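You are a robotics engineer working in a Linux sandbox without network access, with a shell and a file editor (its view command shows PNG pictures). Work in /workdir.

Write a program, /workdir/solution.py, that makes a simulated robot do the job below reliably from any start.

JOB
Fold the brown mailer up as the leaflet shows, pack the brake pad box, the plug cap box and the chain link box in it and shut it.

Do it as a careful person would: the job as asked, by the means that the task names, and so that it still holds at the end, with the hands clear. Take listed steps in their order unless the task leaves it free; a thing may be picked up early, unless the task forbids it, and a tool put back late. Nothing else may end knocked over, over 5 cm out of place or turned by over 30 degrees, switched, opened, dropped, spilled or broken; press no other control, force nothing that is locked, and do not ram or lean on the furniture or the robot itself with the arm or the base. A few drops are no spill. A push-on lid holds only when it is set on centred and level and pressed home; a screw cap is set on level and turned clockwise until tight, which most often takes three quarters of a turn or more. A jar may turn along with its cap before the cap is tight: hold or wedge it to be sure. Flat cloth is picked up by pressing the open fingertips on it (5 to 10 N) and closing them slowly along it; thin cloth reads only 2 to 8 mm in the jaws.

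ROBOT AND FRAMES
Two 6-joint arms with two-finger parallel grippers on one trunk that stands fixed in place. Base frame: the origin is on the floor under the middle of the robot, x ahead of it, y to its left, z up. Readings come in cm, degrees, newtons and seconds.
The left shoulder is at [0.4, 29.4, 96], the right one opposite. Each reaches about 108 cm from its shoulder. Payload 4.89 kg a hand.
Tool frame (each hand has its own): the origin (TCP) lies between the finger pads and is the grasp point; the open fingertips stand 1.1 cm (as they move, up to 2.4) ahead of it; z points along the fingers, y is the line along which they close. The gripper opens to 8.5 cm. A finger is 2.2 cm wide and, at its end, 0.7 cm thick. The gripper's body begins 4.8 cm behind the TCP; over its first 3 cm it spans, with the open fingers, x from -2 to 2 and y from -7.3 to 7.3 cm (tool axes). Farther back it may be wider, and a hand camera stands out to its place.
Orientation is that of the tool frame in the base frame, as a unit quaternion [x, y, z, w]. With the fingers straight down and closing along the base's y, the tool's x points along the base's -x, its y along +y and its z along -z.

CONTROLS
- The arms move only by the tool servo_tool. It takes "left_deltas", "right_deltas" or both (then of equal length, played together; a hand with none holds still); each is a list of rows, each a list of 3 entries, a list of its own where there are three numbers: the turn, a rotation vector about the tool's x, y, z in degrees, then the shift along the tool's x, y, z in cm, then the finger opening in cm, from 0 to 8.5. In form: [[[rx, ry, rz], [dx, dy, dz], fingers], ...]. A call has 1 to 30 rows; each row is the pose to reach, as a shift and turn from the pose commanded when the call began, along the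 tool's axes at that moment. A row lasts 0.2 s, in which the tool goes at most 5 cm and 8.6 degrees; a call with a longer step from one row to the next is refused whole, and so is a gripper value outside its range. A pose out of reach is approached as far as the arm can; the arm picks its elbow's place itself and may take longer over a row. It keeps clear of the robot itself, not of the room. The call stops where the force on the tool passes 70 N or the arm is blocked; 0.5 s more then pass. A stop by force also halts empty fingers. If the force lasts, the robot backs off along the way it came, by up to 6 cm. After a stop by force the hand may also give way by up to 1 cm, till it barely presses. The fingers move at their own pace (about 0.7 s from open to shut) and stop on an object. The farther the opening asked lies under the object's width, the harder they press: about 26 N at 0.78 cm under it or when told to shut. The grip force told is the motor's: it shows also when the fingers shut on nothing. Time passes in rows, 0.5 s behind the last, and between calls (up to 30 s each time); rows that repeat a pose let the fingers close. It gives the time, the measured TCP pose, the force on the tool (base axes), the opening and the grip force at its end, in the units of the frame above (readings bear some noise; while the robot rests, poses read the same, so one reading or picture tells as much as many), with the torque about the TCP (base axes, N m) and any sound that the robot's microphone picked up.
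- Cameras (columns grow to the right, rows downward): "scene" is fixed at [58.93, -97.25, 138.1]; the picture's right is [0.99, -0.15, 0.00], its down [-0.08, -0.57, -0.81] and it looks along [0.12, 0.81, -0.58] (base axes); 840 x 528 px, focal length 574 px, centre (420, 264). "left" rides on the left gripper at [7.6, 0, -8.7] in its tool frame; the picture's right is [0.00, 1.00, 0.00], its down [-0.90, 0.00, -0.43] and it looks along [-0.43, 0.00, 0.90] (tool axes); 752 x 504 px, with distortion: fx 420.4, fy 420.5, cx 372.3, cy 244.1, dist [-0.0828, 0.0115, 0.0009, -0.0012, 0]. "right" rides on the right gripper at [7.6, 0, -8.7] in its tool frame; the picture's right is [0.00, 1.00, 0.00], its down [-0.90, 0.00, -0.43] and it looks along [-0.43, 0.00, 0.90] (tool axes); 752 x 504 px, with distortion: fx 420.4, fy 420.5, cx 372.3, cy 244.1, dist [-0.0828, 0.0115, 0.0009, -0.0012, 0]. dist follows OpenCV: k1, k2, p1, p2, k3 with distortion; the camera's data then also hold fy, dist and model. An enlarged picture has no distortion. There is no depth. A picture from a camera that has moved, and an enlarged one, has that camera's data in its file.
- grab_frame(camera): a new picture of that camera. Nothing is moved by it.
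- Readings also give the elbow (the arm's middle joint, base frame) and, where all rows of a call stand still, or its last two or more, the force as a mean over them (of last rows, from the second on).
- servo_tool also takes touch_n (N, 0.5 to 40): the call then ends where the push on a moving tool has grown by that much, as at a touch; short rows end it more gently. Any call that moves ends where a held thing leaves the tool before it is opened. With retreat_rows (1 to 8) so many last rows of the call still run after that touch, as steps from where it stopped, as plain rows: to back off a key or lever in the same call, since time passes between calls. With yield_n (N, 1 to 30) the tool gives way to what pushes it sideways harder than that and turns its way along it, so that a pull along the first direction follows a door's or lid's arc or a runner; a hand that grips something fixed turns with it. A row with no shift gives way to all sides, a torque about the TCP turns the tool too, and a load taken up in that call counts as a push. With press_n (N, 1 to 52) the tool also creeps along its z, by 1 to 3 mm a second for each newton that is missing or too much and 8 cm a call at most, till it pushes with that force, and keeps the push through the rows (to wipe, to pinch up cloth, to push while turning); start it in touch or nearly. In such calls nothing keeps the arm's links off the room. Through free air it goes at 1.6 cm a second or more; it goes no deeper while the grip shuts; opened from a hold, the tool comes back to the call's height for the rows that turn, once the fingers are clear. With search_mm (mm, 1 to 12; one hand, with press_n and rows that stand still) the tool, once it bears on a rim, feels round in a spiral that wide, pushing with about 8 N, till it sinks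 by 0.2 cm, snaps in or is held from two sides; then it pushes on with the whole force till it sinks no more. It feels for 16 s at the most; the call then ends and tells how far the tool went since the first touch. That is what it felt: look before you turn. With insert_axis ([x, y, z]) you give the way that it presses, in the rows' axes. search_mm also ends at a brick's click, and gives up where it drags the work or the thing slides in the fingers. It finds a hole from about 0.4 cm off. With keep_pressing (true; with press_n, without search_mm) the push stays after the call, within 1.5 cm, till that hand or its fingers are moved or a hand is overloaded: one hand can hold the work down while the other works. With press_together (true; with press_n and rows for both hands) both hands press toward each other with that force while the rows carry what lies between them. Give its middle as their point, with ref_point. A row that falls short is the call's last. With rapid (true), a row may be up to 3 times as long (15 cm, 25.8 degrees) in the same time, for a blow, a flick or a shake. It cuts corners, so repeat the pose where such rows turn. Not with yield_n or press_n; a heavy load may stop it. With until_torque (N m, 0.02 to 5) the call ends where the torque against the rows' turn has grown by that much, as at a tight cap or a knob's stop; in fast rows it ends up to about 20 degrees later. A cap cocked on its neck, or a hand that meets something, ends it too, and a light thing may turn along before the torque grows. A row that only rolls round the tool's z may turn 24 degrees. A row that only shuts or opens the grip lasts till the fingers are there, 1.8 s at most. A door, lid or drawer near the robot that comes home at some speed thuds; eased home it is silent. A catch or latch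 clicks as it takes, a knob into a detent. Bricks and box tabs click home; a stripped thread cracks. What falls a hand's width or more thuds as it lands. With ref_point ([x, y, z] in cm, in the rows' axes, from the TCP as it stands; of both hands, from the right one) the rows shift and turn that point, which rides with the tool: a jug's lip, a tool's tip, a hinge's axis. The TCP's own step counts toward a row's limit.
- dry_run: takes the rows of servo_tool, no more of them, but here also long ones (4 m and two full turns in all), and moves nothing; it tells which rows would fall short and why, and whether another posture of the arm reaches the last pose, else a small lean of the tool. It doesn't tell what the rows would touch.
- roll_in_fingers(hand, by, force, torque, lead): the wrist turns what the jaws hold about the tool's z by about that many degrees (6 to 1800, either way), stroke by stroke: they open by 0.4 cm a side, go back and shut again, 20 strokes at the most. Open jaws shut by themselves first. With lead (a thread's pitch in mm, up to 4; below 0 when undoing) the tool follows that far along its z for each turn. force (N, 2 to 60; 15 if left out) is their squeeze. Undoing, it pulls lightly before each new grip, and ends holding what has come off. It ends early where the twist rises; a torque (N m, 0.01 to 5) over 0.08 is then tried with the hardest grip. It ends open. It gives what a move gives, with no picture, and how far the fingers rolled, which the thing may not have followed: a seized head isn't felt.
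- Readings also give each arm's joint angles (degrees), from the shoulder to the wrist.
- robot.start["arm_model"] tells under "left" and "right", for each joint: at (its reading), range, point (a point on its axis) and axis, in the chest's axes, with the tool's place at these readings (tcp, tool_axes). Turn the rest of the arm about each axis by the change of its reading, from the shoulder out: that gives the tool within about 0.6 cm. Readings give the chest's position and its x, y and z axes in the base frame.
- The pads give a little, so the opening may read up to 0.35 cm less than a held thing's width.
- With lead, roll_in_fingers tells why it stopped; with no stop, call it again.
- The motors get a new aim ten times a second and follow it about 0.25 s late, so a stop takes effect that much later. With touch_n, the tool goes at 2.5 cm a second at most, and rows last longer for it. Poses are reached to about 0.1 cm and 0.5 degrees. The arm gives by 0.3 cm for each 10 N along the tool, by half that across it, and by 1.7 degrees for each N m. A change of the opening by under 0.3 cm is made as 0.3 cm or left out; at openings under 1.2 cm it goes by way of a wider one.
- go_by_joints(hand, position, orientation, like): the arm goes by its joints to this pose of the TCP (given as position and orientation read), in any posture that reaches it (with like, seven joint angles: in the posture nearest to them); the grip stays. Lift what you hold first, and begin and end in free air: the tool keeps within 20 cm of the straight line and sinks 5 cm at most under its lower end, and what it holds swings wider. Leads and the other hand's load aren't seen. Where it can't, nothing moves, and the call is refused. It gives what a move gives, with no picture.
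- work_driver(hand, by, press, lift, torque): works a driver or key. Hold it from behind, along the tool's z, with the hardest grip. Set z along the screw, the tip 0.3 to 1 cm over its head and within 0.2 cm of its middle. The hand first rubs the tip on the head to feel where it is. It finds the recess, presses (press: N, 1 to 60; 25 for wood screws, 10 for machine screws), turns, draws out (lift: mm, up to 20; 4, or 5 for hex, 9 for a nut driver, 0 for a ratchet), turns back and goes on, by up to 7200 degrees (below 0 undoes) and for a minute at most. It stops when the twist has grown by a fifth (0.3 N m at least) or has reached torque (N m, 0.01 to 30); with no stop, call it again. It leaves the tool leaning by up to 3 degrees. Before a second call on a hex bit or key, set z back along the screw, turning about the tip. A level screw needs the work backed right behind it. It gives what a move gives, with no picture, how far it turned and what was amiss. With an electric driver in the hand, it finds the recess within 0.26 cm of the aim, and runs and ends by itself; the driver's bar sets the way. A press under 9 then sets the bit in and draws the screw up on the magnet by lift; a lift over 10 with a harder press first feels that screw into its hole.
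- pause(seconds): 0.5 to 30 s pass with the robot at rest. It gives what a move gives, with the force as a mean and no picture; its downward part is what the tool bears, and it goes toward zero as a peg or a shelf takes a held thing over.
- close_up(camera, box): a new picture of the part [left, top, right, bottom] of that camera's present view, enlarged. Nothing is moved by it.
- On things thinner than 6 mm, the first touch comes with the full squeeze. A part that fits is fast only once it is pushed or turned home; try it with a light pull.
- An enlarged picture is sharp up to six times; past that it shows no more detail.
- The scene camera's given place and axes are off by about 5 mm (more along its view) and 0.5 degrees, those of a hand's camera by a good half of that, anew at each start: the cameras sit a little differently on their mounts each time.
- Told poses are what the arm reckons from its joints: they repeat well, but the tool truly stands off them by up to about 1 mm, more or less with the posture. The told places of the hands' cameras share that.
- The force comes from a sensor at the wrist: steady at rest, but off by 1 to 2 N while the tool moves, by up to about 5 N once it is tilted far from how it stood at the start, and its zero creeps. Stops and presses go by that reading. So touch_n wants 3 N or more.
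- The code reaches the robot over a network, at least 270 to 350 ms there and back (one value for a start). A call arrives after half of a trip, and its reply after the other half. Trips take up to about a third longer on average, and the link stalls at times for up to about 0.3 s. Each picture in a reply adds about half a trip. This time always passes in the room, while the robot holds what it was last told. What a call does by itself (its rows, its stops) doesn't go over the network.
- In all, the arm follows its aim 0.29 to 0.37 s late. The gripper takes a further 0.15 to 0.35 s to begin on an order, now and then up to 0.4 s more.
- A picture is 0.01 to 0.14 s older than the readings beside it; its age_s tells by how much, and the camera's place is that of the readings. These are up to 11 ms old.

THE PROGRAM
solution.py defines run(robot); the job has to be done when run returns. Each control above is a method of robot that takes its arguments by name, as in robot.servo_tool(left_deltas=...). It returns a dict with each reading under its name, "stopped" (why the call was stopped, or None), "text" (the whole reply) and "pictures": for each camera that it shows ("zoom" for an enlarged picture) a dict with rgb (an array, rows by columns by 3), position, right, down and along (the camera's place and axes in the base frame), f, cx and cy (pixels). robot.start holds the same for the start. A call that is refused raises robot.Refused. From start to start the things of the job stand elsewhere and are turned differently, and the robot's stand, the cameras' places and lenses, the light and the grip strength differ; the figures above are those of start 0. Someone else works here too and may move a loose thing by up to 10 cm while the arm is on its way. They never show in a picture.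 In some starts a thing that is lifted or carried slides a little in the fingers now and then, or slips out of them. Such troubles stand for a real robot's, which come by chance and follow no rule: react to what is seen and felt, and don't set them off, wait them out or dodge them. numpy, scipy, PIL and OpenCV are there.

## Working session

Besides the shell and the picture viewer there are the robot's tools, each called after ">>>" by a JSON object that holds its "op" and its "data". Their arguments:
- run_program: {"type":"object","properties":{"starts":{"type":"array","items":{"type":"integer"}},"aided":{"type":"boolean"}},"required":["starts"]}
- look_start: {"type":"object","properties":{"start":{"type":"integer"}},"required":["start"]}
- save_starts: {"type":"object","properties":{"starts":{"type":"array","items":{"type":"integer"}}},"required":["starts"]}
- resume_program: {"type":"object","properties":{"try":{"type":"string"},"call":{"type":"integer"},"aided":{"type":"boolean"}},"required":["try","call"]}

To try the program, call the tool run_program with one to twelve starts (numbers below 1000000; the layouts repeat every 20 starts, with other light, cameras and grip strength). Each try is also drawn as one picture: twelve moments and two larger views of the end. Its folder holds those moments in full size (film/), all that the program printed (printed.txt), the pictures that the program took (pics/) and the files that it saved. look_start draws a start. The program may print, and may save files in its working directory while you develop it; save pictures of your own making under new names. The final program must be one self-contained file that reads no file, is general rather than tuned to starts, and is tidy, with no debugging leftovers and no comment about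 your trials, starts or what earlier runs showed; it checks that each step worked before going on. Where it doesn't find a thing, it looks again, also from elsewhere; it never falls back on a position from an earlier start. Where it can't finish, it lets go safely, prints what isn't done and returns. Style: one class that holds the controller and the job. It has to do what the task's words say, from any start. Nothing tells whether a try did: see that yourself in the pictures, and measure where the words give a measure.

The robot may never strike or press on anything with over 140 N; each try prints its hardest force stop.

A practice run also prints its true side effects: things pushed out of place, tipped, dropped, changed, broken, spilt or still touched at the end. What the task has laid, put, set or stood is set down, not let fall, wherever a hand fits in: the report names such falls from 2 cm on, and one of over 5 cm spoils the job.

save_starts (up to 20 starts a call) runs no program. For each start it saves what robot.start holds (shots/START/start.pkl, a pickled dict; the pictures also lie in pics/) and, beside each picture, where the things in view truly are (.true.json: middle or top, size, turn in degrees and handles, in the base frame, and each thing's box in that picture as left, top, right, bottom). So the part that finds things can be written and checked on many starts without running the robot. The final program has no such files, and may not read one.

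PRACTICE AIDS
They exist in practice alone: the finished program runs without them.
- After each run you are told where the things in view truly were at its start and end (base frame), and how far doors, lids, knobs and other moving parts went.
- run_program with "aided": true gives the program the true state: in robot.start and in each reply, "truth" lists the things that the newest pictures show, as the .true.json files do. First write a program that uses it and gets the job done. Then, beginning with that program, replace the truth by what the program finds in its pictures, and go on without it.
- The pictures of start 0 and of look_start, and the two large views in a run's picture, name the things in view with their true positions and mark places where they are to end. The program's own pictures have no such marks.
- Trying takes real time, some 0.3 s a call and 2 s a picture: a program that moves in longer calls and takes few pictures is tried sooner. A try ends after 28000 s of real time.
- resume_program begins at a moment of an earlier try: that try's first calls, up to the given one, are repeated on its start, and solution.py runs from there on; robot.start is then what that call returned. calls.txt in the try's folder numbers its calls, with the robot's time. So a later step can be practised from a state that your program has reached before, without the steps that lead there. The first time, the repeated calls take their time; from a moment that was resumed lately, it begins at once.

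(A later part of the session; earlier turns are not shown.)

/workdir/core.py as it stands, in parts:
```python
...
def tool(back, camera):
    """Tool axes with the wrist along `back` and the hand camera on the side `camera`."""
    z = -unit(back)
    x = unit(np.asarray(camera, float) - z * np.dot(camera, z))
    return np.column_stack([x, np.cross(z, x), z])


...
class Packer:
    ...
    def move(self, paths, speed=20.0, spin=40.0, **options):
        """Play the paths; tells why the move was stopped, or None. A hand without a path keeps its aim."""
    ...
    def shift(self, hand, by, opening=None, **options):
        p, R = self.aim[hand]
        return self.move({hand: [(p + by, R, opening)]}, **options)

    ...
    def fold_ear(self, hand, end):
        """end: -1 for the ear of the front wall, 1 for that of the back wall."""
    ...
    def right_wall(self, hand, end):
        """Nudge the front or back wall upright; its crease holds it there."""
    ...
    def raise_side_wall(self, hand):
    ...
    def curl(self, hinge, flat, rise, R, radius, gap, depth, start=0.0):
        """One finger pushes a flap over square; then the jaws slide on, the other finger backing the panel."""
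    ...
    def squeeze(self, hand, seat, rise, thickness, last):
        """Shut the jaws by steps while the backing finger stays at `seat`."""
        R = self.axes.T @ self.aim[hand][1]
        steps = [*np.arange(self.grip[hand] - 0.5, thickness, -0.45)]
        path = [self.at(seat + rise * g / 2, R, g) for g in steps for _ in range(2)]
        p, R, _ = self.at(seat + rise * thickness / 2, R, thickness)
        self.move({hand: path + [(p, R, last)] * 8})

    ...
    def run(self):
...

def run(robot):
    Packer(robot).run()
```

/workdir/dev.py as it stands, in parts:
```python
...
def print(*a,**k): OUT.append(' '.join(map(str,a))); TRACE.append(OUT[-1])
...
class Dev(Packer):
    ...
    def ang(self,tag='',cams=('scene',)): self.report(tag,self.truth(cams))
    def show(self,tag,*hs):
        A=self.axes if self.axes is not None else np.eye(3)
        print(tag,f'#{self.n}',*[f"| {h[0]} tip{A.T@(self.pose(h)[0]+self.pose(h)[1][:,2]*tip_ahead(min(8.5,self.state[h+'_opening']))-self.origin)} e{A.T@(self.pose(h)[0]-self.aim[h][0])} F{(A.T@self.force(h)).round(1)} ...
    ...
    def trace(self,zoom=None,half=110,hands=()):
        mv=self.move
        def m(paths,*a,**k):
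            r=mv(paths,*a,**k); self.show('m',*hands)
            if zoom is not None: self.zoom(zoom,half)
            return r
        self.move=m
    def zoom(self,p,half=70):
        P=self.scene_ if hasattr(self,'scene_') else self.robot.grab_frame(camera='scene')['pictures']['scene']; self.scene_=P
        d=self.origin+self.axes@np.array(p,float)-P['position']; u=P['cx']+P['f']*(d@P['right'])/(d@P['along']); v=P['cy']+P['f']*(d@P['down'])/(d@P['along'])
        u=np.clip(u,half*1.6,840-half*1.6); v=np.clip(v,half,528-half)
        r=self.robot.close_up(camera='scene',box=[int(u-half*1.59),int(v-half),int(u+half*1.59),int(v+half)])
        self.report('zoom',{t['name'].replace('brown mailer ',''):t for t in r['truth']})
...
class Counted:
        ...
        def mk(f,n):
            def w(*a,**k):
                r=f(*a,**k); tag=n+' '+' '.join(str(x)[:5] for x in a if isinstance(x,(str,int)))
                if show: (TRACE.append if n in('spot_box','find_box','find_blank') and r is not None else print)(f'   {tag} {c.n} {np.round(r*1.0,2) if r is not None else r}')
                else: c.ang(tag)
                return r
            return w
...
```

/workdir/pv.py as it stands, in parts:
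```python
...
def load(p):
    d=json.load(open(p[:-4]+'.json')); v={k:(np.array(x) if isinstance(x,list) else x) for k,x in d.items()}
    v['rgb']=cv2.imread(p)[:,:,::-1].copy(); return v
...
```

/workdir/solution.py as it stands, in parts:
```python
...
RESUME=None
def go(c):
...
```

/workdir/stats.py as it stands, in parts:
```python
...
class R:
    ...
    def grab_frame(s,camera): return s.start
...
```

```bash
cd /workdir && for s in 103 122 130 127; do echo == $s; grep -A22 "folded left.*1.0" runs/039_start$s/trace.txt | tail -24 | cut -c1-130; done; ls runs/039_start103/film
```

```text
== 103
   folded left 96 1.0
97 fold_ear |l F[-1.9  1.3  0. ] e g0.0
98 fold_ear |l F[-4.7 -2.9  1.8] e g0.0
99 fold_ear |l F[-1.6  0.6 -0.3] e g0.0
100 fold_ear |l F[-1.4  1.2 -0.1] e g0.0
101 folded |l F[-0.8 -0.8  0.6] e g8.51
   mismatch  102 0.05
   folded left 102 1.0
103 right_wall |l F[-6.5  2.6 -0.6] e g0.0
104 right_wall |l F[-0.9  1.4  0. ] e g0.0
105 right_wall |l F[-1.1  1.5 -0.5] e g0.0
106 right_wall |l F[-2.2  1.1 -0.1] e g0.0
107 right_wall |l F[-1.6  1.4  0. ] e g0.0
108 right_wall |l F[-1.8  0.7 -0.6] e g0.0
  [fold_walls ] #109 B=85 F=88 lFE=88 rBE=89 rFE=88 pose [ 60.1   0.2 -92. ] tilt 0 off [-0.2 -0.1] -2.0
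110 raise_side_wall |l F[-1.7 -1.2  1.9] e g0.0
111 raise_side_wall |l F[-2.  -2.2 -0.1] e g0.0
112 roll_side_wall |l F[ 2.1 -5.1 10.2] e g4.48
   >> 112 roll_side_wall stopped in row 26 (left hand): the force on the tool passed its limit at 85 N (the readings are from afte
Stopped: a move was stopped (stopped in row 26 (left hand): the force on the tool passed its limit at 85 N (the readings are from 
113 release |l F[ 0.2 -0.2  0.1] e g0.0 |r F[ 0.   0.  -0.3] e g7.0
114 back_off |l F[ 0.4 -0.5  0.1] e g2.2 |r F[-0.1  0.1 -0.4] e g7.0
115 back_off |l F[ 0.8 -0.4  0.5] e g2.2 |r F[-0.2 -0.1 -0.6] e g7.0
116 rest |l F[ 0.3 -0.1  0.2] e g2.2 |r F[-0.4  0.3  0.1] e g7.0
== 122
   mismatch  122 0.02
   folded left 122 1.0
123 right_wall |l F[-0.3 -1.3 -1.8] e g0.0
124 right_wall |l F[ 0.2 -1.6 -1.6] e g0.0
125 right_wall |l F[ 0.2 -1.8 -2.3] e g0.0
126 right_wall |l F[ 0.2 -1.2 -1.4] e g0.0
127 right_wall |l F[-0.  -1.2 -1. ] e g0.0
128 right_wall |l F[ 0.2 -0.8 -0.9] e g0.0
  [fold_walls ] #129 B=86 F=88 rBE=89 rFE=90 pose [ 64.9   0.2 -90. ] tilt 0 off [-0.2 -0.1] 0.0
130 raise_side_wall |l F[-1.   0.8  0.6] e g0.0
131 raise_side_wall |l F[-0.6  0.  -0.5] e g0.0
132 roll_side_wall |l F[-3.  -0.5  4.7] e g4.6
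133 squeeze |l F[-3.  -0.7  4.7] e g0.94
134 roll_side_wall |l F[-5.  -5.9 24.8] e g0.94
135 roll_side_wall |l F[-5.  -5.4 25. ] e g0.94
136 roll_side_wall |l F[ 0.6 -0.1  0.2] e g2.42
137 squeeze |l F[-3.1  0.2  1.6] e g0.97
138 roll_side_wall |l F[-5.2 -5.  22. ] e g0.94
139 roll_side_wall |l F[-5.  -4.6 21.8] e g0.94
140 roll_side_wall |l F[ 0.2  1.  -0.4] e g2.46
141 squeeze |l F[-2.9  0.1 -0.1] e g0.94
142 roll_side_wall |l F[-5.3 -5.  19.4] e g0.94
143 roll_side_wall |l F[-5.  -4.7 19.9] e g0.94
Stopped: the tabs of the left side wall did not click home. Not done: lock the side walls, pack the brake pad box, pack the plug c
== 130
   mismatch  126 0.04
   folded left 126 1.0
127 right_wall |l F[-0.2 -0.9 -0.4] e g0.0
128 right_wall |l F[ 0.1 -0.8  0. ] e g0.0
129 right_wall |l F[ 0.5 -0.8 -0.4] e g0.0
130 right_wall |l F[-0.  -0.2  0.1] e g0.0
131 right_wall |l F[ 0.3 -0.4  0.2] e g0.0
132 right_wall |l F[ 0.5 -0.8 -0.1] e g0.0
  [fold_walls ] #133 B=84 F=88 lFE=89 rBE=90 rFE=91 pose [ 59.9   0.3 -90. ] tilt 0 off [-0.3  -0.15] 0.0
134 raise_side_wall |l F[ 0.9  0.2 -0.7] e g0.0
135 raise_side_wall |l F[-0.3 -0.3 -0.1] e g0.0
136 roll_side_wall |l F[-5.2 -0.1  5.4] e g4.39
137 squeeze |l F[-2.4  0.8  4.7] e g0.94
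138 roll_side_wall |l F[-4.5 -6.7 25.9] e g0.94
139 roll_side_wall |l F[-4.4 -6.1 25.2] e g0.94
140 roll_side_wall |l F[ 0.5  0.1 -0.6] e g2.45
141 squeeze |l F[-2.4 -1.   1.1] e g0.97
142 roll_side_wall |l F[-5.9 -4.2 21.3] e g0.97
143 roll_side_wall |l F[-6.  -4.2 21.6] e g0.97
144 roll_side_wall |l F[ 0.9  0.1 -0.9] e g2.45
145 squeeze |l F[-4.   1.1  0.7] e g0.94
146 roll_side_wall |l F[-6.3 -3.9 22.1] e g0.94
147 roll_side_wall |l F[-5.8 -2.8 19.9] e g0.94
Stopped: the tabs of the left side wall did not click home. Not done: lock the side walls, pack the brake pad box, pack the plug c
== 127
   mismatch  115 0.03
   folded left 115 1.0
116 right_wall |l F[-1.1 -0.7  0.2] e g0.0
117 right_wall |l F[-0.7 -1.1  0.4] e g0.0
118 right_wall |l F[-0.8 -0.3  0.1] e g0.0
119 right_wall |l F[-1.4 -0.5  0.1] e g0.0
120 right_wall |l F[-1.6  0.   0.2] e g0.0
121 right_wall |l F[-1.4 -0.8  0.3] e g0.0
  [fold_walls ] #122 B=84 F=88 lFE=88 rBE=87 rFE=91 pose [ 65.     0.2  -88.46] tilt 0 off [-0.2  -0.05] 1.5
123 raise_side_wall |l F[-0.8  0.2  0.1] e g0.0
124 raise_side_wall |l F[-1.  -0.4 -0.5] e g0.0
125 roll_side_wall |l F[-9.8 -1.   4.7] e g3.84
126 squeeze |l F[-3.3 -0.1  3.4] e g0.92
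127 roll_side_wall |l F[-4.4 -3.1 17.7] e g0.92
   >> 127 roll_side_wall heard: click, click
128 roll_side_wall |l F[-5.1 -2.5 16.7] e g0.92
  [roll_side_wall left] #129 F=88 lBE=90 lFE=90 lI=100 lO=90 lT=80 rBE=87 rFE=91 pose [ 65.2    0.1  -89.69] tilt 0 off [-0.1   0.
130 release |r F[ 0.6 -0.7  0. ] e g6.99
   >> 130 release stopped in row 4 (right hand): the held thing left the tool; the commanded pose is now the measured one
131 release |l F[-3.7 -1.1 15. ] e g0.92 |r F[ 0.9 -0.3  0.5] e g6.99
132 lock_side_walls |r F[ 0.9 -0.6  0.2] e g6.99
133 raise_side_wall |r F[-0.8  0.1  2.2] e g0.0
134 raise_side_wall |r F[1.6 0.5 0.1] e g0.0
135 roll_side_wall |r F[ 0.6 -0.   2.4] e g4.56
00_0s.png
01_24s.png
02_49s.png
03_75s.png
04_90s.png
05_112s.png
06_146s.png
07_178s.png
08_213s.png
09_253s.png
10_320s.png
11_355s.png
```

View /workdir/runs/039_start103/film.png

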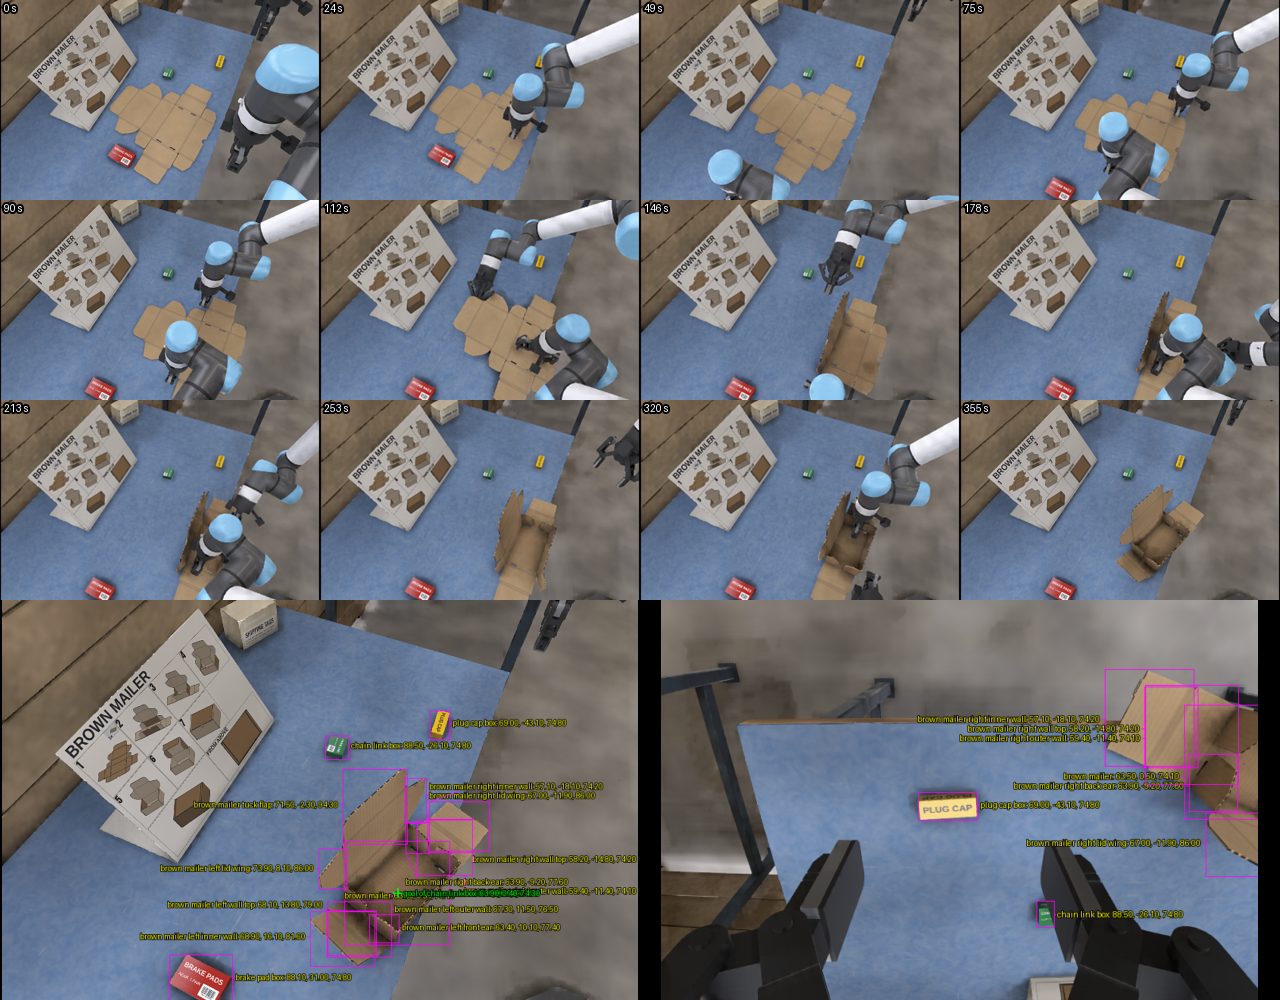

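```bash
cd /workdir && ls runs/039_start103/pics | tail -5; ls runs/039_start122/pics | tail -5; ls runs/039_start130/pics | tail -5;  ls runs/039_start127/pics | sed -n 18,26p; cat sheet.py
```

```text
125_left.png
133_left.json
133_left.png
141_scene.json
141_scene.png
149_left.png
156_left.json
156_left.png
164_scene.json
164_scene.png
152_left.png
159_left.json
159_left.png
167_scene.json
167_scene.png
047_right.png
050_left.json
050_left.png
051_right.json
051_right.png
057_scene.json
057_scene.png
059_left.json
059_left.png
import sys,glob,cv2,numpy as np,os
run=sorted(glob.glob('runs/*'))[-1] if sys.argv[1]=='-' else sorted(glob.glob('runs/'+sys.argv[1]+'*'))[-1]
pat=sys.argv[2] if len(sys.argv)>2 else 'zoom'
fs=[f for f in sorted(glob.glob(run+'/pics/*.png')) if any(p in os.path.basename(f) for p in pat.split(','))]
if len(sys.argv)>3: fs=eval('fs['+sys.argv[3]+']')
n=len(fs); cols=1 if n==1 else 2 if n<=4 else 3 if n<=9 else 4
w={1:840,2:640,3:500,4:400}[cols]; h=int(w*0.64)
ims=[]
for f in fs:
    im=cv2.resize(cv2.imread(f),(w,h),interpolation=cv2.INTER_AREA)
    im=(255*(im/255.)**0.7).astype(np.uint8)
    cv2.putText(im,os.path.basename(f)[:-4],(3,14),0,0.45,(0,255,255),1); ims.append(im)
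while len(ims)%cols: ims.append(ims[0]*0)
cv2.imwrite('tmp/s.png',np.vstack([np.hstack(ims[i:i+cols]) for i in range(0,len(ims),cols)])); print(run,n)
```

```bash
cd /workdir && python3 - <<'E'
import glob,cv2,numpy as np
ims=[]
for s,k in ((103,-1),(122,-1),(130,-1),(127,None)):
    d=f'runs/039_start{s}/pics/'
    fs=sorted(glob.glob(d+'*left.png'))
    if k is None:
        sc=sorted(glob.glob(d+'*scene.png'))
        fs=[f for f in fs if int(f.split('/')[-1][:3])<160]; print(fs[-4:])
    im=cv2.imread(fs[-1]); cv2.putText(im,str(s)+fs[-1][-12:],(3,14),0,0.5,(0,255,255),1); ims.append(im[:400,100:700])
cv2.imwrite('tmp/s.png',(255*(np.vstack([np.hstack(ims[:2]),np.hstack(ims[2:])])/255.)**0.7).astype(np.uint8))
E
```

```text
['runs/039_start127/pics/059_left.png', 'runs/039_start127/pics/067_left.png', 'runs/039_start127/pics/139_left.png', 'runs/039_start127/pics/146_left.png']
```

View /workdir/tmp/s.png

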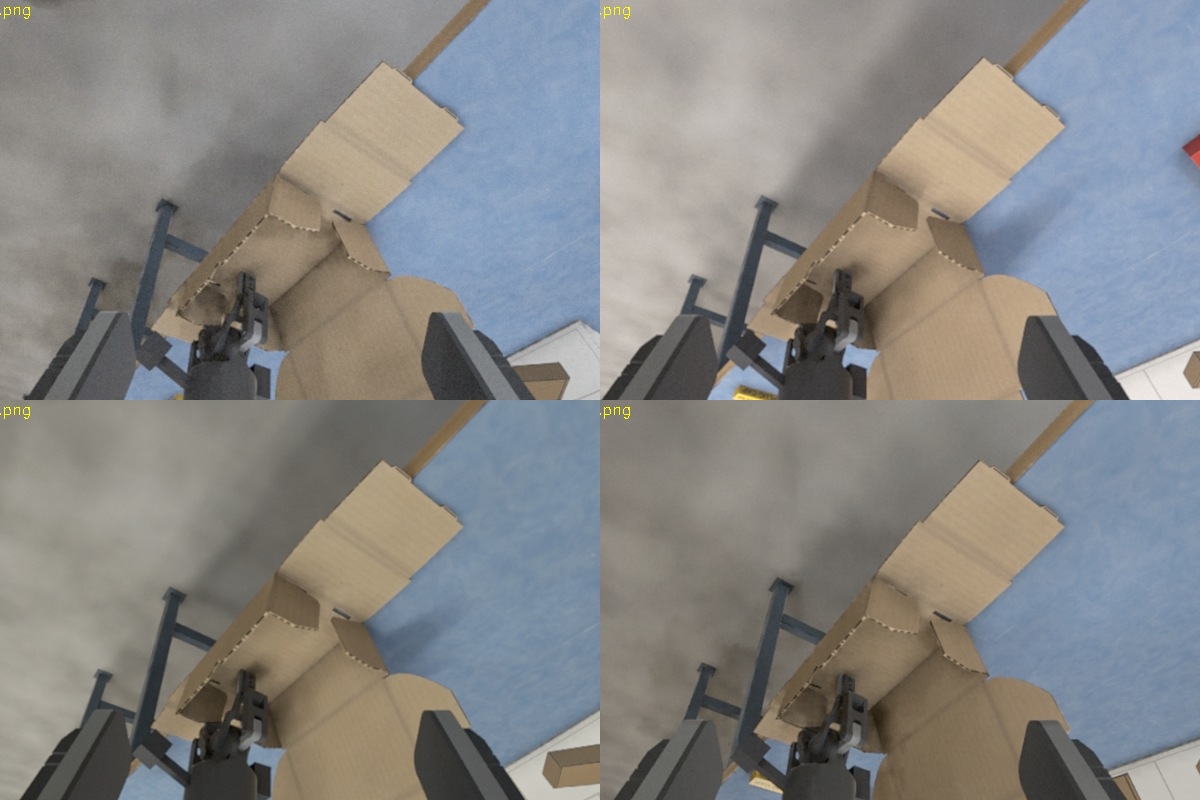

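```bash
cd /workdir && cat > mk.sh <<'E'
#!/bin/bash
# mk.sh [try call]... <<< 'def go(c): ...'
R=$(python3 - "$@" <<'P'
import pickle,glob,base64,sys
a=sys.argv[1:]; out=[]
for t,c in zip(a[::2],map(int,a[1::2])):
    d=glob.glob(f'runs/{t}*')[0]; L=pickle.load(open(d+'/state.pkl','rb')); n=max(k for k in L if k<=c)
    T=[float(l.split()[1]) for l in open(d+'/calls.txt') if l.split() and l.split()[0]==str(c)][0]
    out.append((c,base64.b64encode(L[n]),T))
print(out)
P
)
(cat core.py dev.py; echo "RESUMES=$R"; cat -) > solution.py; python3 -m py_compile solution.py
E
python3 - <<'E'
s=open('/workdir/dev.py').read()
s=s.replace("def run(robot):\n","def run(robot):\n    RESUME=min(RESUMES,key=lambda r:abs(r[2]-robot.start['time_s'])) if RESUMES else None\n")
open('/workdir/dev.py','w').write(s)
E
grep -n "hold\|fold_ear\|release" runs/039_start103/trace.txt | sed -n 12,40p | cut -c1-120; head -3 runs/039_start103/calls.txt;  tail -3 runs/039_start103/calls.txt; tail -2 runs/039_start122/calls.txt
```

```text
87:76 fold_ear |r F[-0.2  1.8  0.3] e g0.0
88:77 fold_ear |r F[-1.1  1.2 -0.6] e g0.0
89:78 fold_ear |r F[-1.5  1.2 -0.5] e g0.0
93:81 fold_ear |r F[-0.3  1.3 -0.2] e g0.0
94:82 fold_ear |r F[ 0.2 -0.  -0.3] e g0.0
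95:83 fold_ear |r F[-0.7  0.8 -0.2] e g0.0
96:84 fold_ear |r F[-1.1  0.9 -0.2] e g0.0
100:87 release |l F[-0.2 -0.5 -0.6] e g8.51
102:89 hold |r F[-0.3  0.3  0.4] e g7.0
103:90 hold |r F[-0.2  0.8 25.2] e g7.36
104:91 fold_ear |l F[-1.2  1.1  0.2] e g0.0
105:92 fold_ear |l F[-2.7  1.2  0.3] e g0.0
106:93 fold_ear |l F[-1.8  1.2  0.8] e g0.0
107:94 fold_ear |l F[-1.   1.  -0.5] e g0.0
111:97 fold_ear |l F[-1.9  1.3  0. ] e g0.0
112:98 fold_ear |l F[-4.7 -2.9  1.8] e g0.0
113:99 fold_ear |l F[-1.6  0.6 -0.3] e g0.0
114:100 fold_ear |l F[-1.4  1.2 -0.1] e g0.0
130:113 release |l F[ 0.2 -0.2  0.1] e g0.0 |r F[ 0.   0.  -0.3] e g7.0
1 2.1 s servo_tool
2 2.5 s grab_frame
3 3.1 s grab_frame
114 348.8 s servo_tool
115 350.9 s servo_tool
116 354.9 s servo_tool
147 422.0 s servo_tool
148 426.1 s servo_tool
```

```bash
cd /workdir && ./mk.sh 039_start103 90 039_start122 128 039_start130 132 <<'E'
def go(c):
    c.robot.grab_frame(camera='scene')
    C=('scene','left','right')
    if c.n<100:
        c.ang('start',C); c.trace([-6,3,3],60)
        for end in (-1,1): c.fold_ear('left',end)
        for end in (1,-1): c.right_wall('left',end)
        c.raise_side_wall('left')
        return
    c.ang('start',C); c.zoom([-6,0,3],50)
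    c.raise_side_wall('left'); c.zoom([-6,0,3],50)
    hand='left'; out=-X
    hinge = out * 9.33 - 0.8 * Y + 6.66 * Z
    path = c.curl(hinge, Z, -out, tool(Z, -Y), 4.5, 4.5, 4.85)
    c.move({hand: path[:1] * 4 + path[:13]}, speed=5); c.show('curl'); c.zoom([-6,0,3],50); c.ang('',C)
    c.move({hand: path[13:]}, speed=5); c.show('slid');c.zoom([-6,0,3],50); c.ang('',C)
    c.squeeze(hand, hinge + out * 0.18 - Z * 4.85, -out, 1.0, 0.6); c.show('sq');c.zoom([-6,0,3],50); c.ang('',C)
    c.shift(hand, -Z * 0.9, speed=1.5); c.show('down');c.zoom([-6,0,3],50); c.ang('',C)
    c.robot.close_up(camera='left',box=[226,150,526,350])
E
```

```text
(no output)
```

>>> {"op": "resume_program", "data": {"try": "039_start122", "call": 128, "aided": true}}

```text
start 122: the program ran to its end; ended at 407 s after 30 calls; force stops 0; side effects: parts mailer is still touched; parts mailer right side is still touched; parts mailer left side is still touched; parts mailer left inner is still touched; picture: runs/040_start122/film.png
truly, at the start (base frame, cm): brown mailer middle [72.8, -5.0, 74.1], turned -79.0 degrees; brake pad box middle [84.8, 25.2, 74.8], turned -146.0 degrees; brown mailer inside top [73.2, -4.9, 74.3], turned -79.0 degrees; plug cap box middle [67.4, -26.5, 74.8], turned 16.0 degrees; chain link box middle [78.5, -34.9, 74.8], turned 121.0 degrees; brown mailer right front ear middle [66.3, -17.9, 74.1], turned to -0.0 degrees (shut 90.0, open 0.0); brown mailer right inner wall middle [76.4, -24.4, 74.1], turned to 0.0 degrees (shut 90.0, open 0.0); brown mailer left inner wall middle [69.2, 14.4, 74.1], turned to 0.0 degrees (shut 90.0, open 0.0); brown mailer right wall top middle [75.8, -20.9, 74.1], turned to 0.0 degrees (shut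 90.0, open 0.0); brown mailer right outer wall middle [75.1, -17.4, 74.1], turned to -0.0 degrees (shut 90.0, open 0.0); brown mailer left wall top middle [69.9, 10.9, 74.1], turned to 0.0 degrees (shut 90.0, open 0.0); brown mailer front wall middle [64.1, -6.6, 74.1], turned to 0.0 degrees (shut 90.0, open 0.0); brown mailer left front ear middle [62.1, 4.7, 74.1], turned to -0.0 degrees (shut 90.0, open 0.0); brown mailer left outer wall middle [70.5, 7.4, 74.1], turned to -0.0 degrees (shut 90.0, open 0.0); brown mailer right back ear middle [83.5, -14.7, 74.1], turned to 0.0 degrees (shut 90.0, open 0.0); brown mailer left back ear middle [79.3, 7.9, 74.1], turned to 0.0 degrees (shut 90.0, open 0.0)
truly, at the end (base frame, cm): brown mailer middle [65.0, 0.1, 74.1], turned -90.0 degrees; brake pad box middle [85.3, 31.0, 74.8], turned 180.0 degrees; brown mailer inside top [65.4, 0.1, 74.3], turned -90.0 degrees; plug cap box middle [70.0, -42.0, 74.8], turned 0.0 degrees; chain link box middle [78.5, -34.9, 74.8], turned 121.0 degrees; brown mailer left inner wall middle [65.1, 8.8, 77.6], turned to 100.0 degrees (shut 90.0, open 0.0); brown mailer left outer wall middle [65.1, 9.4, 77.4], turned to 90.3 degrees (shut 90.0, open 0.0); brown mailer left wall top middle [65.1, 9.1, 80.7], turned to 80.4 degrees (shut 90.0, open 0.0); brown mailer left front ear middle [61.9, 9.1, 77.3], turned to 89.8 degrees (shut 90.0, open 0.0); brown mailer right front ear middle [61.7, -8.9, 77.3], turned to 89.6 degrees (shut 90.0, open 0.0); brown mailer right back ear middle [68.2, -8.9, 77.4], turned to 89.1 degrees (shut 90.0, open 0.0); brown mailer right outer wall middle [64.9, -12.5, 74.1], turned to -0.0 degrees (shut 90.0, open 0.0); brown mailer right wall top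 middle [64.9, -16.1, 74.1], turned to 0.4 degrees (shut 90.0, open 0.0); brown mailer front wall middle [59.3, 0.1, 77.4], turned to 88.3 degrees (shut 90.0, open 0.0); brown mailer left lid wing middle [71.2, 10.7, 86.2], turned to 1.2 degrees (shut 90.0, open 0.0); brown mailer back wall middle [70.8, 0.1, 77.4], turned to 87.4 degrees (shut 90.0, open 0.0)
truly, parts that move: brown mailer right front ear turns from 90 (shut) to 0 (open) degrees: -0 at the start, -58 to 169.6 on the way, 89.6 at the end; brown mailer right inner wall turns from 90 (shut) to 0 (open) degrees: 0 at the start, 0 to 0 on the way, -0 at the end; brown mailer left inner wall turns from 90 (shut) to 0 (open) degrees: 0 at the start, 0 to 110.4 on the way, 100 at the end; brown mailer right wall top turns from 90 (shut) to 0 (open) degrees: 0 at the start, 0 to 0.4 on the way, 0.4 at the end; brown mailer right outer wall turns from 90 (shut) to 0 (open) degrees: -0 at the start, -0 to -0 on the way, -0 at the end; brown mailer left wall top turns from 90 (shut) to 0 (open) degrees: 0 at the start, -0.6 to 98.1 on the way, 80.4 at the end; brown mailer front wall turns from 90 (shut) to 0 (open) degrees: 0 at the start, -0.3 to 155.5 on the way, 88.3 at the end; brown mailer left front ear turns from 90 (shut) to 0 (open) degrees: -0 at the start, -58 to 168.8 on the way, 89.8 at the end
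```

>>> {"op": "resume_program", "data": {"try": "039_start103", "call": 90, "aided": true}}

```text
start 103: the program ran to its end; ended at 348 s after 42 calls; force stops 0; side effects: parts mailer is still touched; parts mailer right side is still touched; parts mailer left inner is still touched; picture: runs/041_start103/film.png
truly, at the start (base frame, cm): brown mailer middle [74.2, -2.4, 74.1], turned -96.0 degrees; brake pad box middle [87.7, 17.4, 74.8], turned 177.0 degrees; brown mailer inside top [74.6, -2.4, 74.3], turned -96.0 degrees; plug cap box middle [69.0, -43.1, 74.8], turned 94.0 degrees; chain link box middle [88.5, -26.1, 74.8], turned 97.0 degrees; brown mailer left front ear middle [66.7, 10.0, 74.1], turned to -0.0 degrees (shut 90.0, open 0.0); brown mailer front wall middle [65.4, -1.4, 74.1], turned to 0.0 degrees (shut 90.0, open 0.0); brown mailer right inner wall middle [72.1, -22.0, 74.1], turned to 0.0 degrees (shut 90.0, open 0.0); brown mailer left outer wall middle [75.5, 10.1, 74.1], turned to -0.0 degrees (shut 90.0, open 0.0); brown mailer left wall top middle [75.9, 13.7, 74.1], turned to 0.0 degrees (shut 90.0, open 0.0); brown mailer left inner wall middle [76.3, 17.2, 74.1], turned to 0.0 degrees (shut 90.0, open 0.0); brown mailer right front ear middle [64.3, -12.9, 74.1], turned to -0.0 degrees (shut 90.0, open 0.0); brown mailer right wall top middle [72.5, -18.5, 74.1], turned to 0.0 degrees (shut 90.0, open 0.0); brown mailer right outer wall middle [72.9, -14.9, 74.1], turned to -0.0 degrees (shut 90.0, open 0.0); brown mailer left back ear middle [84.1, 8.1, 74.1], turned to 0.0 degrees (shut 90.0, open 0.0); brown mailer right back ear middle [81.7, -14.8, 74.1], turned to 0.0 degrees (shut 90.0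, open 0.0)
truly, at the end (base frame, cm): brown mailer middle [62.7, 0.5, 75.9], turned -106.0 degrees; brake pad box middle [88.1, 31.0, 74.8], turned -180.0 degrees; brown mailer inside top [63.1, 0.3, 76.1], turned -106.0 degrees; plug cap box middle [69.0, -43.1, 74.8], turned 94.0 degrees; chain link box middle [88.5, -26.1, 74.8], turned 97.0 degrees; brown mailer right outer wall middle [59.3, -11.5, 74.2], turned to 10.9 degrees (shut 90.0, open 0.0); brown mailer right front ear middle [57.0, -7.8, 77.4], turned to 88.4 degrees (shut 90.0, open 0.0); brown mailer right back ear middle [63.6, -9.6, 77.6], turned to 89.1 degrees (shut 90.0, open 0.0); brown mailer left inner wall middle [65.0, 8.4, 88.0], turned to -6.2 degrees (shut 90.0, open 0.0); brown mailer right wall top middle [58.3, -14.9, 74.2], turned to 0.5 degrees (shut 90.0, open 0.0); brown mailer left wall top middle [65.0, 8.3, 84.5], turned to -4.3 degrees (shut 90.0, open 0.0); brown mailer left front ear middle [61.9, 9.3, 80.8], turned to 89.3 degrees (shut 90.0, open 0.0); brown mailer left outer wall middle [65.1, 8.8, 80.9], turned to 87.7 degrees (shut 90.0, open 0.0); brown mailer right inner wall middle [57.3, -18.3, 74.2], turned to -0.0 degrees (shut 90.0, open 0.0); brown mailer front wall middle [57.0, 1.5, 79.1], turned to 87.5 degrees (shut 90.0, open 0.0); brown mailer back wall middle [68.4, -1.8, 79.1], turned to 82.3 degrees (shut 90.0, open 0.0)
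truly, parts that move: brown mailer left front ear turns from 90 (shut) to 0 (open) degrees: -0 at the start, -62.9 to 165.5 on the way, 89.3 at the end; brown mailer front wall turns from 90 (shut) to 0 (open) degrees: 0 at the start, 0 to 156.8 on the way, 87.5 at the end; brown mailer right inner wall turns from 90 (shut) to 0 (open) degrees: 0 at the start, 0 to 0 on the way, -0 at the end; brown mailer left outer wall turns from 90 (shut) to 0 (open) degrees: -0 at the start, -0.2 to 87.7 on the way, 87.7 at the end; brown mailer left wall top turns from 90 (shut) to 0 (open) degrees: 0 at the start, -4.3 to 0 on the way, -4.3 at the end; brown mailer left inner wall turns from 90 (shut) to 0 (open) degrees: 0 at the start, -6.2 to 0.5 on the way, -6.2 at the end; brown mailer right front ear turns from 90 (shut) to 0 (open) degrees: -0 at the start, -62.9 to 167.6 on the way, 88.4 at the end; brown mailer right wall top turns from 90 (shut) to 0 (open) degrees: 0 at the start, 0 to 0.5 on the way, 0.5 at the end
```

```bash
cd /workdir; for d in $(ls -d runs/* | tail -2); do echo $d; cat $d/log.txt | cut -c1-190; done
```

```text
runs/040_start122
  [start] #132 B=86 F=88 rBE=89 rFE=90 pose [ 64.9   0.2 -90. ] tilt 0 off [-0.2 -0.1] 0.0
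  [zoom] #133 B=86 F=88 rBE=89 rFE=90 pose [ 64.9   0.2 -90. ] tilt 0 off [-0.2 -0.1] 0.0
  [zoom] #136 B=85 F=88 lFE=89 lI=4 lO=84 lT=5 rBE=89 rFE=90 pose [ 65.     0.2  -90.62] tilt 0 off [-0.2 -0. ] -0.6
curl #137 | l tip[-7.79 -0.74  7.45] e[-0.03  0.06  0.17] F[-1.2  0.1  2.5] g4.52 | r tip[ 8.63 -0.49  0.31] e[-0.02  0.16  1.29] F[ 0.   0.5 22.6] g7.22
  [zoom] #138 F=88 lBE=94 lFE=90 lI=12 lO=90 lT=71 rBE=89 rFE=90 pose [ 65.     0.2  -90.62] tilt 0 off [-0.2 -0. ] -0.6
  [] #141 F=88 lBE=94 lFE=90 lI=12 lO=90 lT=72 rBE=89 rFE=90 pose [ 65.     0.2  -90.62] tilt 0 off [-0.2 -0. ] -0.6
slid #142 | l tip[-7.37 -0.72  2.  ] e[-0.07  0.08  0.18] F[-1.9  0.   3.7] g4.56 | r tip[ 8.63 -0.5   0.31] e[-0.02  0.15  1.29] F[-0.1  0.5 22.5] g7.22
  [zoom] #143 B=86 F=88 lBE=94 lFE=90 lI=45 lO=90 lT=96 rBE=89 rFE=90 pose [ 65.     0.2  -90.62] tilt 0 off [-0.2 -0. ] -0.6
  [] #146 B=86 F=88 lBE=93 lFE=90 lI=45 lO=90 lT=96 rBE=89 rFE=90 pose [ 65.     0.2  -90.62] tilt 0 off [-0.2 -0. ] -0.6
sq #148 | l tip[-9.12 -0.78  2.08] e[-0.11  0.02  0.27] F[-3.6 -0.2  5. ] g0.97 | r tip[ 8.6  -0.48  0.28] e[-0.06  0.17  1.25] F[ 1.  -5.6 30.3] g7.25
  [zoom] #149 F=88 lBE=90 lFE=90 lI=110 lO=90 lT=70 rBE=89 rFE=90 pose [ 65.     0.1  -90.62] tilt 0 off [-0.1 -0. ] -0.6
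  [] #152 F=88 lBE=90 lFE=90 lI=110 lO=90 lT=70 rBE=89 rFE=90 pose [ 65.     0.1  -90.31] tilt 0 off [-0.1 -0. ] -0.3
   >> 153 go heard: click, click
down #153 | l tip[-9.1  -0.74  1.94] e[-0.09  0.05  1.03] F[-5.4 -4.9 22.7] g0.97 | r tip[ 8.6  -0.48  0.27] e[-0.06  0.17  1.25] F[ 1.1 -4.7 29.7] g7.22
  [zoom] #154 F=88 lBE=90 lFE=90 lI=100 lO=90 lT=80 rBE=89 rFE=90 pose [ 65.     0.1  -90.31] tilt 0 off [-0.1 -0. ] -0.3
  [] #157 F=88 lBE=90 lFE=90 lI=100 lO=90 lT=80 rBE=89 rFE=90 pose [ 65.     0.1  -90.31] tilt 0 off [-0.1 -0. ] -0.3
runs/041_start103
  [start] #94 B=75 F=81 lFE=-30 rBE=90 rFE=89 pose [ 59.9    0.3  -88.77] tilt 0 off [-0.3 -0.3] 1.2
m #95 | l tip[ -9.52 -10.94   1.1 ] e[-0.06 -0.   -0.  ] F[-1.9  1.1 -0.1] g0.0 | r tip[ 8.6  -0.46  0.26] e[-0.05  0.18  1.2 ] F[ 0.   1.1 25.4] g7.36
  [zoom] #96 B=75 F=81 lFE=-28 rBE=90 rFE=89 pose [ 59.9    0.3  -88.77] tilt 0 off [-0.3 -0.3] 1.2
m #97 | l tip[-5.02 -3.8   1.14] e[-0.06  0.04  0.04] F[-2.   1.7 -0.3] g0.0 | r tip[ 8.6  -0.46  0.26] e[-0.05  0.18  1.2 ] F[-0.1  1.  25.2] g7.36
  [zoom] #98 B=75 F=81 lBE=-17 lFE=166 rBE=90 rFE=89 pose [ 59.9    0.3  -88.77] tilt 0 off [-0.3 -0.3] 1.2
m #99 | l tip[-11.26  -2.37   1.14] e[-0.04  0.03  0.03] F[-1.8  1.2  0. ] g0.0 | r tip[ 8.6  -0.46  0.25] e[-0.05  0.18  1.19] F[-0.1  1.2 25.1] g7.36
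  [zoom] #100 F=81 lBE=-17 lFE=89 rBE=89 rFE=89 pose [ 59.9    0.3  -88.77] tilt 0 off [-0.3 -0.3] 1.2
m #101 | l tip[-19.27  -2.39   3.15] e[-0.05  0.01  0.04] F[-0.9  1.2 -0.1] g0.0 | r tip[ 8.6  -0.46  0.25] e[-0.05  0.18  1.19] F[-0.1  0.8 25.3] g7.36
  [zoom] #102 B=75 F=81 lFE=89 rBE=89 rFE=89 pose [ 59.9    0.3  -88.77] tilt 0 off [-0.3 -0.3] 1.2
m #103 | l tip[-20.1  14.   26.8] e[-0.09 -0.    0.03] F[-0.2  0.8 -0.1] g8.51 | r tip[ 8.63 -0.47  0.25] e[-0.02  0.17  1.19] F[-0.6  1.1 24.7] g7.36
  [zoom] #104 B=75 F=81 lFE=89 rBE=89 rFE=89 pose [ 59.9   0.3 -89. ] tilt 0 off [-0.3 -0.3] 1.0
m #106 | l tip[-9.52 10.95  1.13] e[-0.06  0.    0.04] F[-1.8  1.7 -0.4] g0.0 | r tip[ 8.63 -0.47  0.25] e[-0.02  0.17  1.19] F[-0.9  0.5 24.9] g7.36
  [zoom] #107 B=75 F=81 lBE=-17 rBE=89 rFE=89 pose [ 59.9    0.3  -88.77] tilt 0 off [-0.3 -0.3] 1.2
m #108 | l tip[-5.12  3.94  1.17] e[-0.17 -0.01  0.08] F[-4.4 -2.8  1.8] g0.0 | r tip[ 8.63 -0.46  0.25] e[-0.02  0.18  1.19] F[-0.6  1.7 24.6] g7.36
  [zoom] #109 B=65 F=81 lBE=172 lFE=89 rBE=89 rFE=89 pose [ 60.     0.3  -89.38] tilt 0 off [-0.3 -0.2] 0.6
m #110 | l tip[-11.43   2.5    1.13] e[-0.02  0.01  0.03] F[-1.4  0.5  0.2] g0.0 | r tip[ 8.61 -0.45  0.26] e[-0.04  0.19  1.2 ] F[-0.4  1.4 24.7] g7.36
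  [zoom] #111 F=81 lBE=94 lFE=89 rBE=89 rFE=89 pose [ 60.     0.3  -89.38] tilt 0 off [-0.3 -0.2] 0.6
m #112 | l tip[-19.43   2.48   3.08] e[-0.02 -0.01 -0.02] F[-1.6  0.9 -0.4] g0.0 | r tip[ 8.61 -0.45  0.26] e[-0.04  0.19  1.2 ] F[-0.1  1.2 24.7] g7.36
  [zoom] #113 B=65 F=81 lBE=94 rBE=89 rFE=89 pose [ 60.     0.3  -89.38] tilt 0 off [-0.3 -0.2] 0.6
m #114 | l tip[-20.01 -13.95  26.79] e[-0.01  0.05  0.02] F[-0.5 -0.4  0.6] g8.51 | r tip[ 8.61 -0.46  0.26] e[-0.04  0.18  1.2 ] F[-0.3  1.4 24.7] g7.36
  [zoom] #115 B=65 F=81 lBE=94 lFE=89 rBE=89 rFE=89 pose [ 60.    0.3 -89. ] tilt 0 off [-0.3 -0.2] 1.0
m #117 | l tip[-7.01  9.69  2.05] e[-0.02  0.02  0.04] F[-5.4  2.6  0.1] g0.0 | r tip[ 8.65 -0.43  0.25] e[-0.02  0.21  1.15] F[-0.2  0.4 23.7] g7.49
  [zoom] #118 B=77 F=81 lBE=94 rBE=89 rFE=88 rO=5 pose [ 61.2   -0.3  -97.74] tilt 5 off [0.3 1. ] -7.7
m #119 | l tip[-6.98  9.74  2.01] e[0.02 0.07 0.02] F[-1.6  2.1 -0.1] g0.0 | r tip[ 8.9  -0.44 -0.05] e[0.23 0.2  0.84] F[ 7.2  0.4 17.5] g7.52
  [zoom] #120 B=85 F=81 lBE=94 rBE=89 rFE=88 pose [ 60.1    0.2  -92.16] tilt 0 off [-0.2 -0.1] -2.2
m #121 | l tip[-17.98   9.69   2.02] e[0.02 0.02 0.02] F[-0.8  1.4 -0.6] g0.0 | r tip[ 8.88 -0.45 -0.05] e[0.21 0.19 0.85] F[ 5.8  1.6 16.6] g7.49
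  [zoom] #122 B=85 F=81 lBE=94 rBE=89 rFE=88 pose [ 60.1    0.2  -92.16] tilt 0 off [-0.2 -0.1] -2.2
m #123 | l tip[-6.95 -9.67  2.04] e[ 0.05 -0.    0.05] F[-2.1  1.6  0.2] g0.0 | r tip[ 8.9  -0.45 -0.05] e[0.23 0.19 0.85] F[ 3.7  2.7 16.2] g7.49
  [zoom] #124 B=84 F=81 lFE=89 rBE=89 rFE=88 pose [ 60.1    0.2  -92.16] tilt 0 off [-0.2 -0.1] -2.2
m #125 | l tip[-6.93 -9.59  2.03] e[0.07 0.08 0.04] F[-1.3  0.6 -0.2] g0.0 | r tip[ 8.88 -0.46 -0.05] e[0.21 0.18 0.85] F[ 3.9  2.5 16.1] g7.49
  [zoom] #126 B=84 F=88 lFE=89 rBE=89 rFE=88 pose [ 60.     0.2  -92.16] tilt 0 off [-0.2 -0.2] -2.2
m #127 | l tip[-17.93  -9.64   1.99] e[ 0.07  0.03 -0.01] F[-1.3  0.7 -0.5] g0.0 | r tip[ 8.86 -0.46 -0.06] e[0.19 0.18 0.84] F[ 5.1 -0.1 16. ] g7.49
  [zoom] #128 B=84 F=88 lFE=89 rBE=89 rFE=88 pose [ 60.    0.2 -92. ] tilt 0 off [-0.2 -0.2] -2.0
m #129 | l tip[-19.28  -9.57  -4.71] e[0.06 0.03 0.01] F[-2.2 -1.9  1.1] g0.0 | r tip[ 8.86 -0.46 -0.06] e[0.19 0.18 0.84] F[ 4.1  0.3 16. ] g7.49
  [zoom] #130 B=84 F=88 rBE=89 rFE=88 pose [ 60.1    0.2  -92.14] tilt 0 off [-0.2 -0.1] -2.1
m #131 | l tip[-11.1   -0.86  11.41] e[-0.01 -0.06  0.12] F[-2.5 -1.8 -0.5] g0.0 | r tip[ 8.66 -0.54 -0.37] e[0.01 0.1  0.5 ] F[-1.4  2.2  7.6] g7.56
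  [zoom] #132 B=82 F=88 lFE=89 lI=-6 lO=88 lT=-4 rBE=89 rFE=88 rO=11 pose [  62.7     0.5  -106.16] tilt 11 off [-0.5  2.5] -16.2
```

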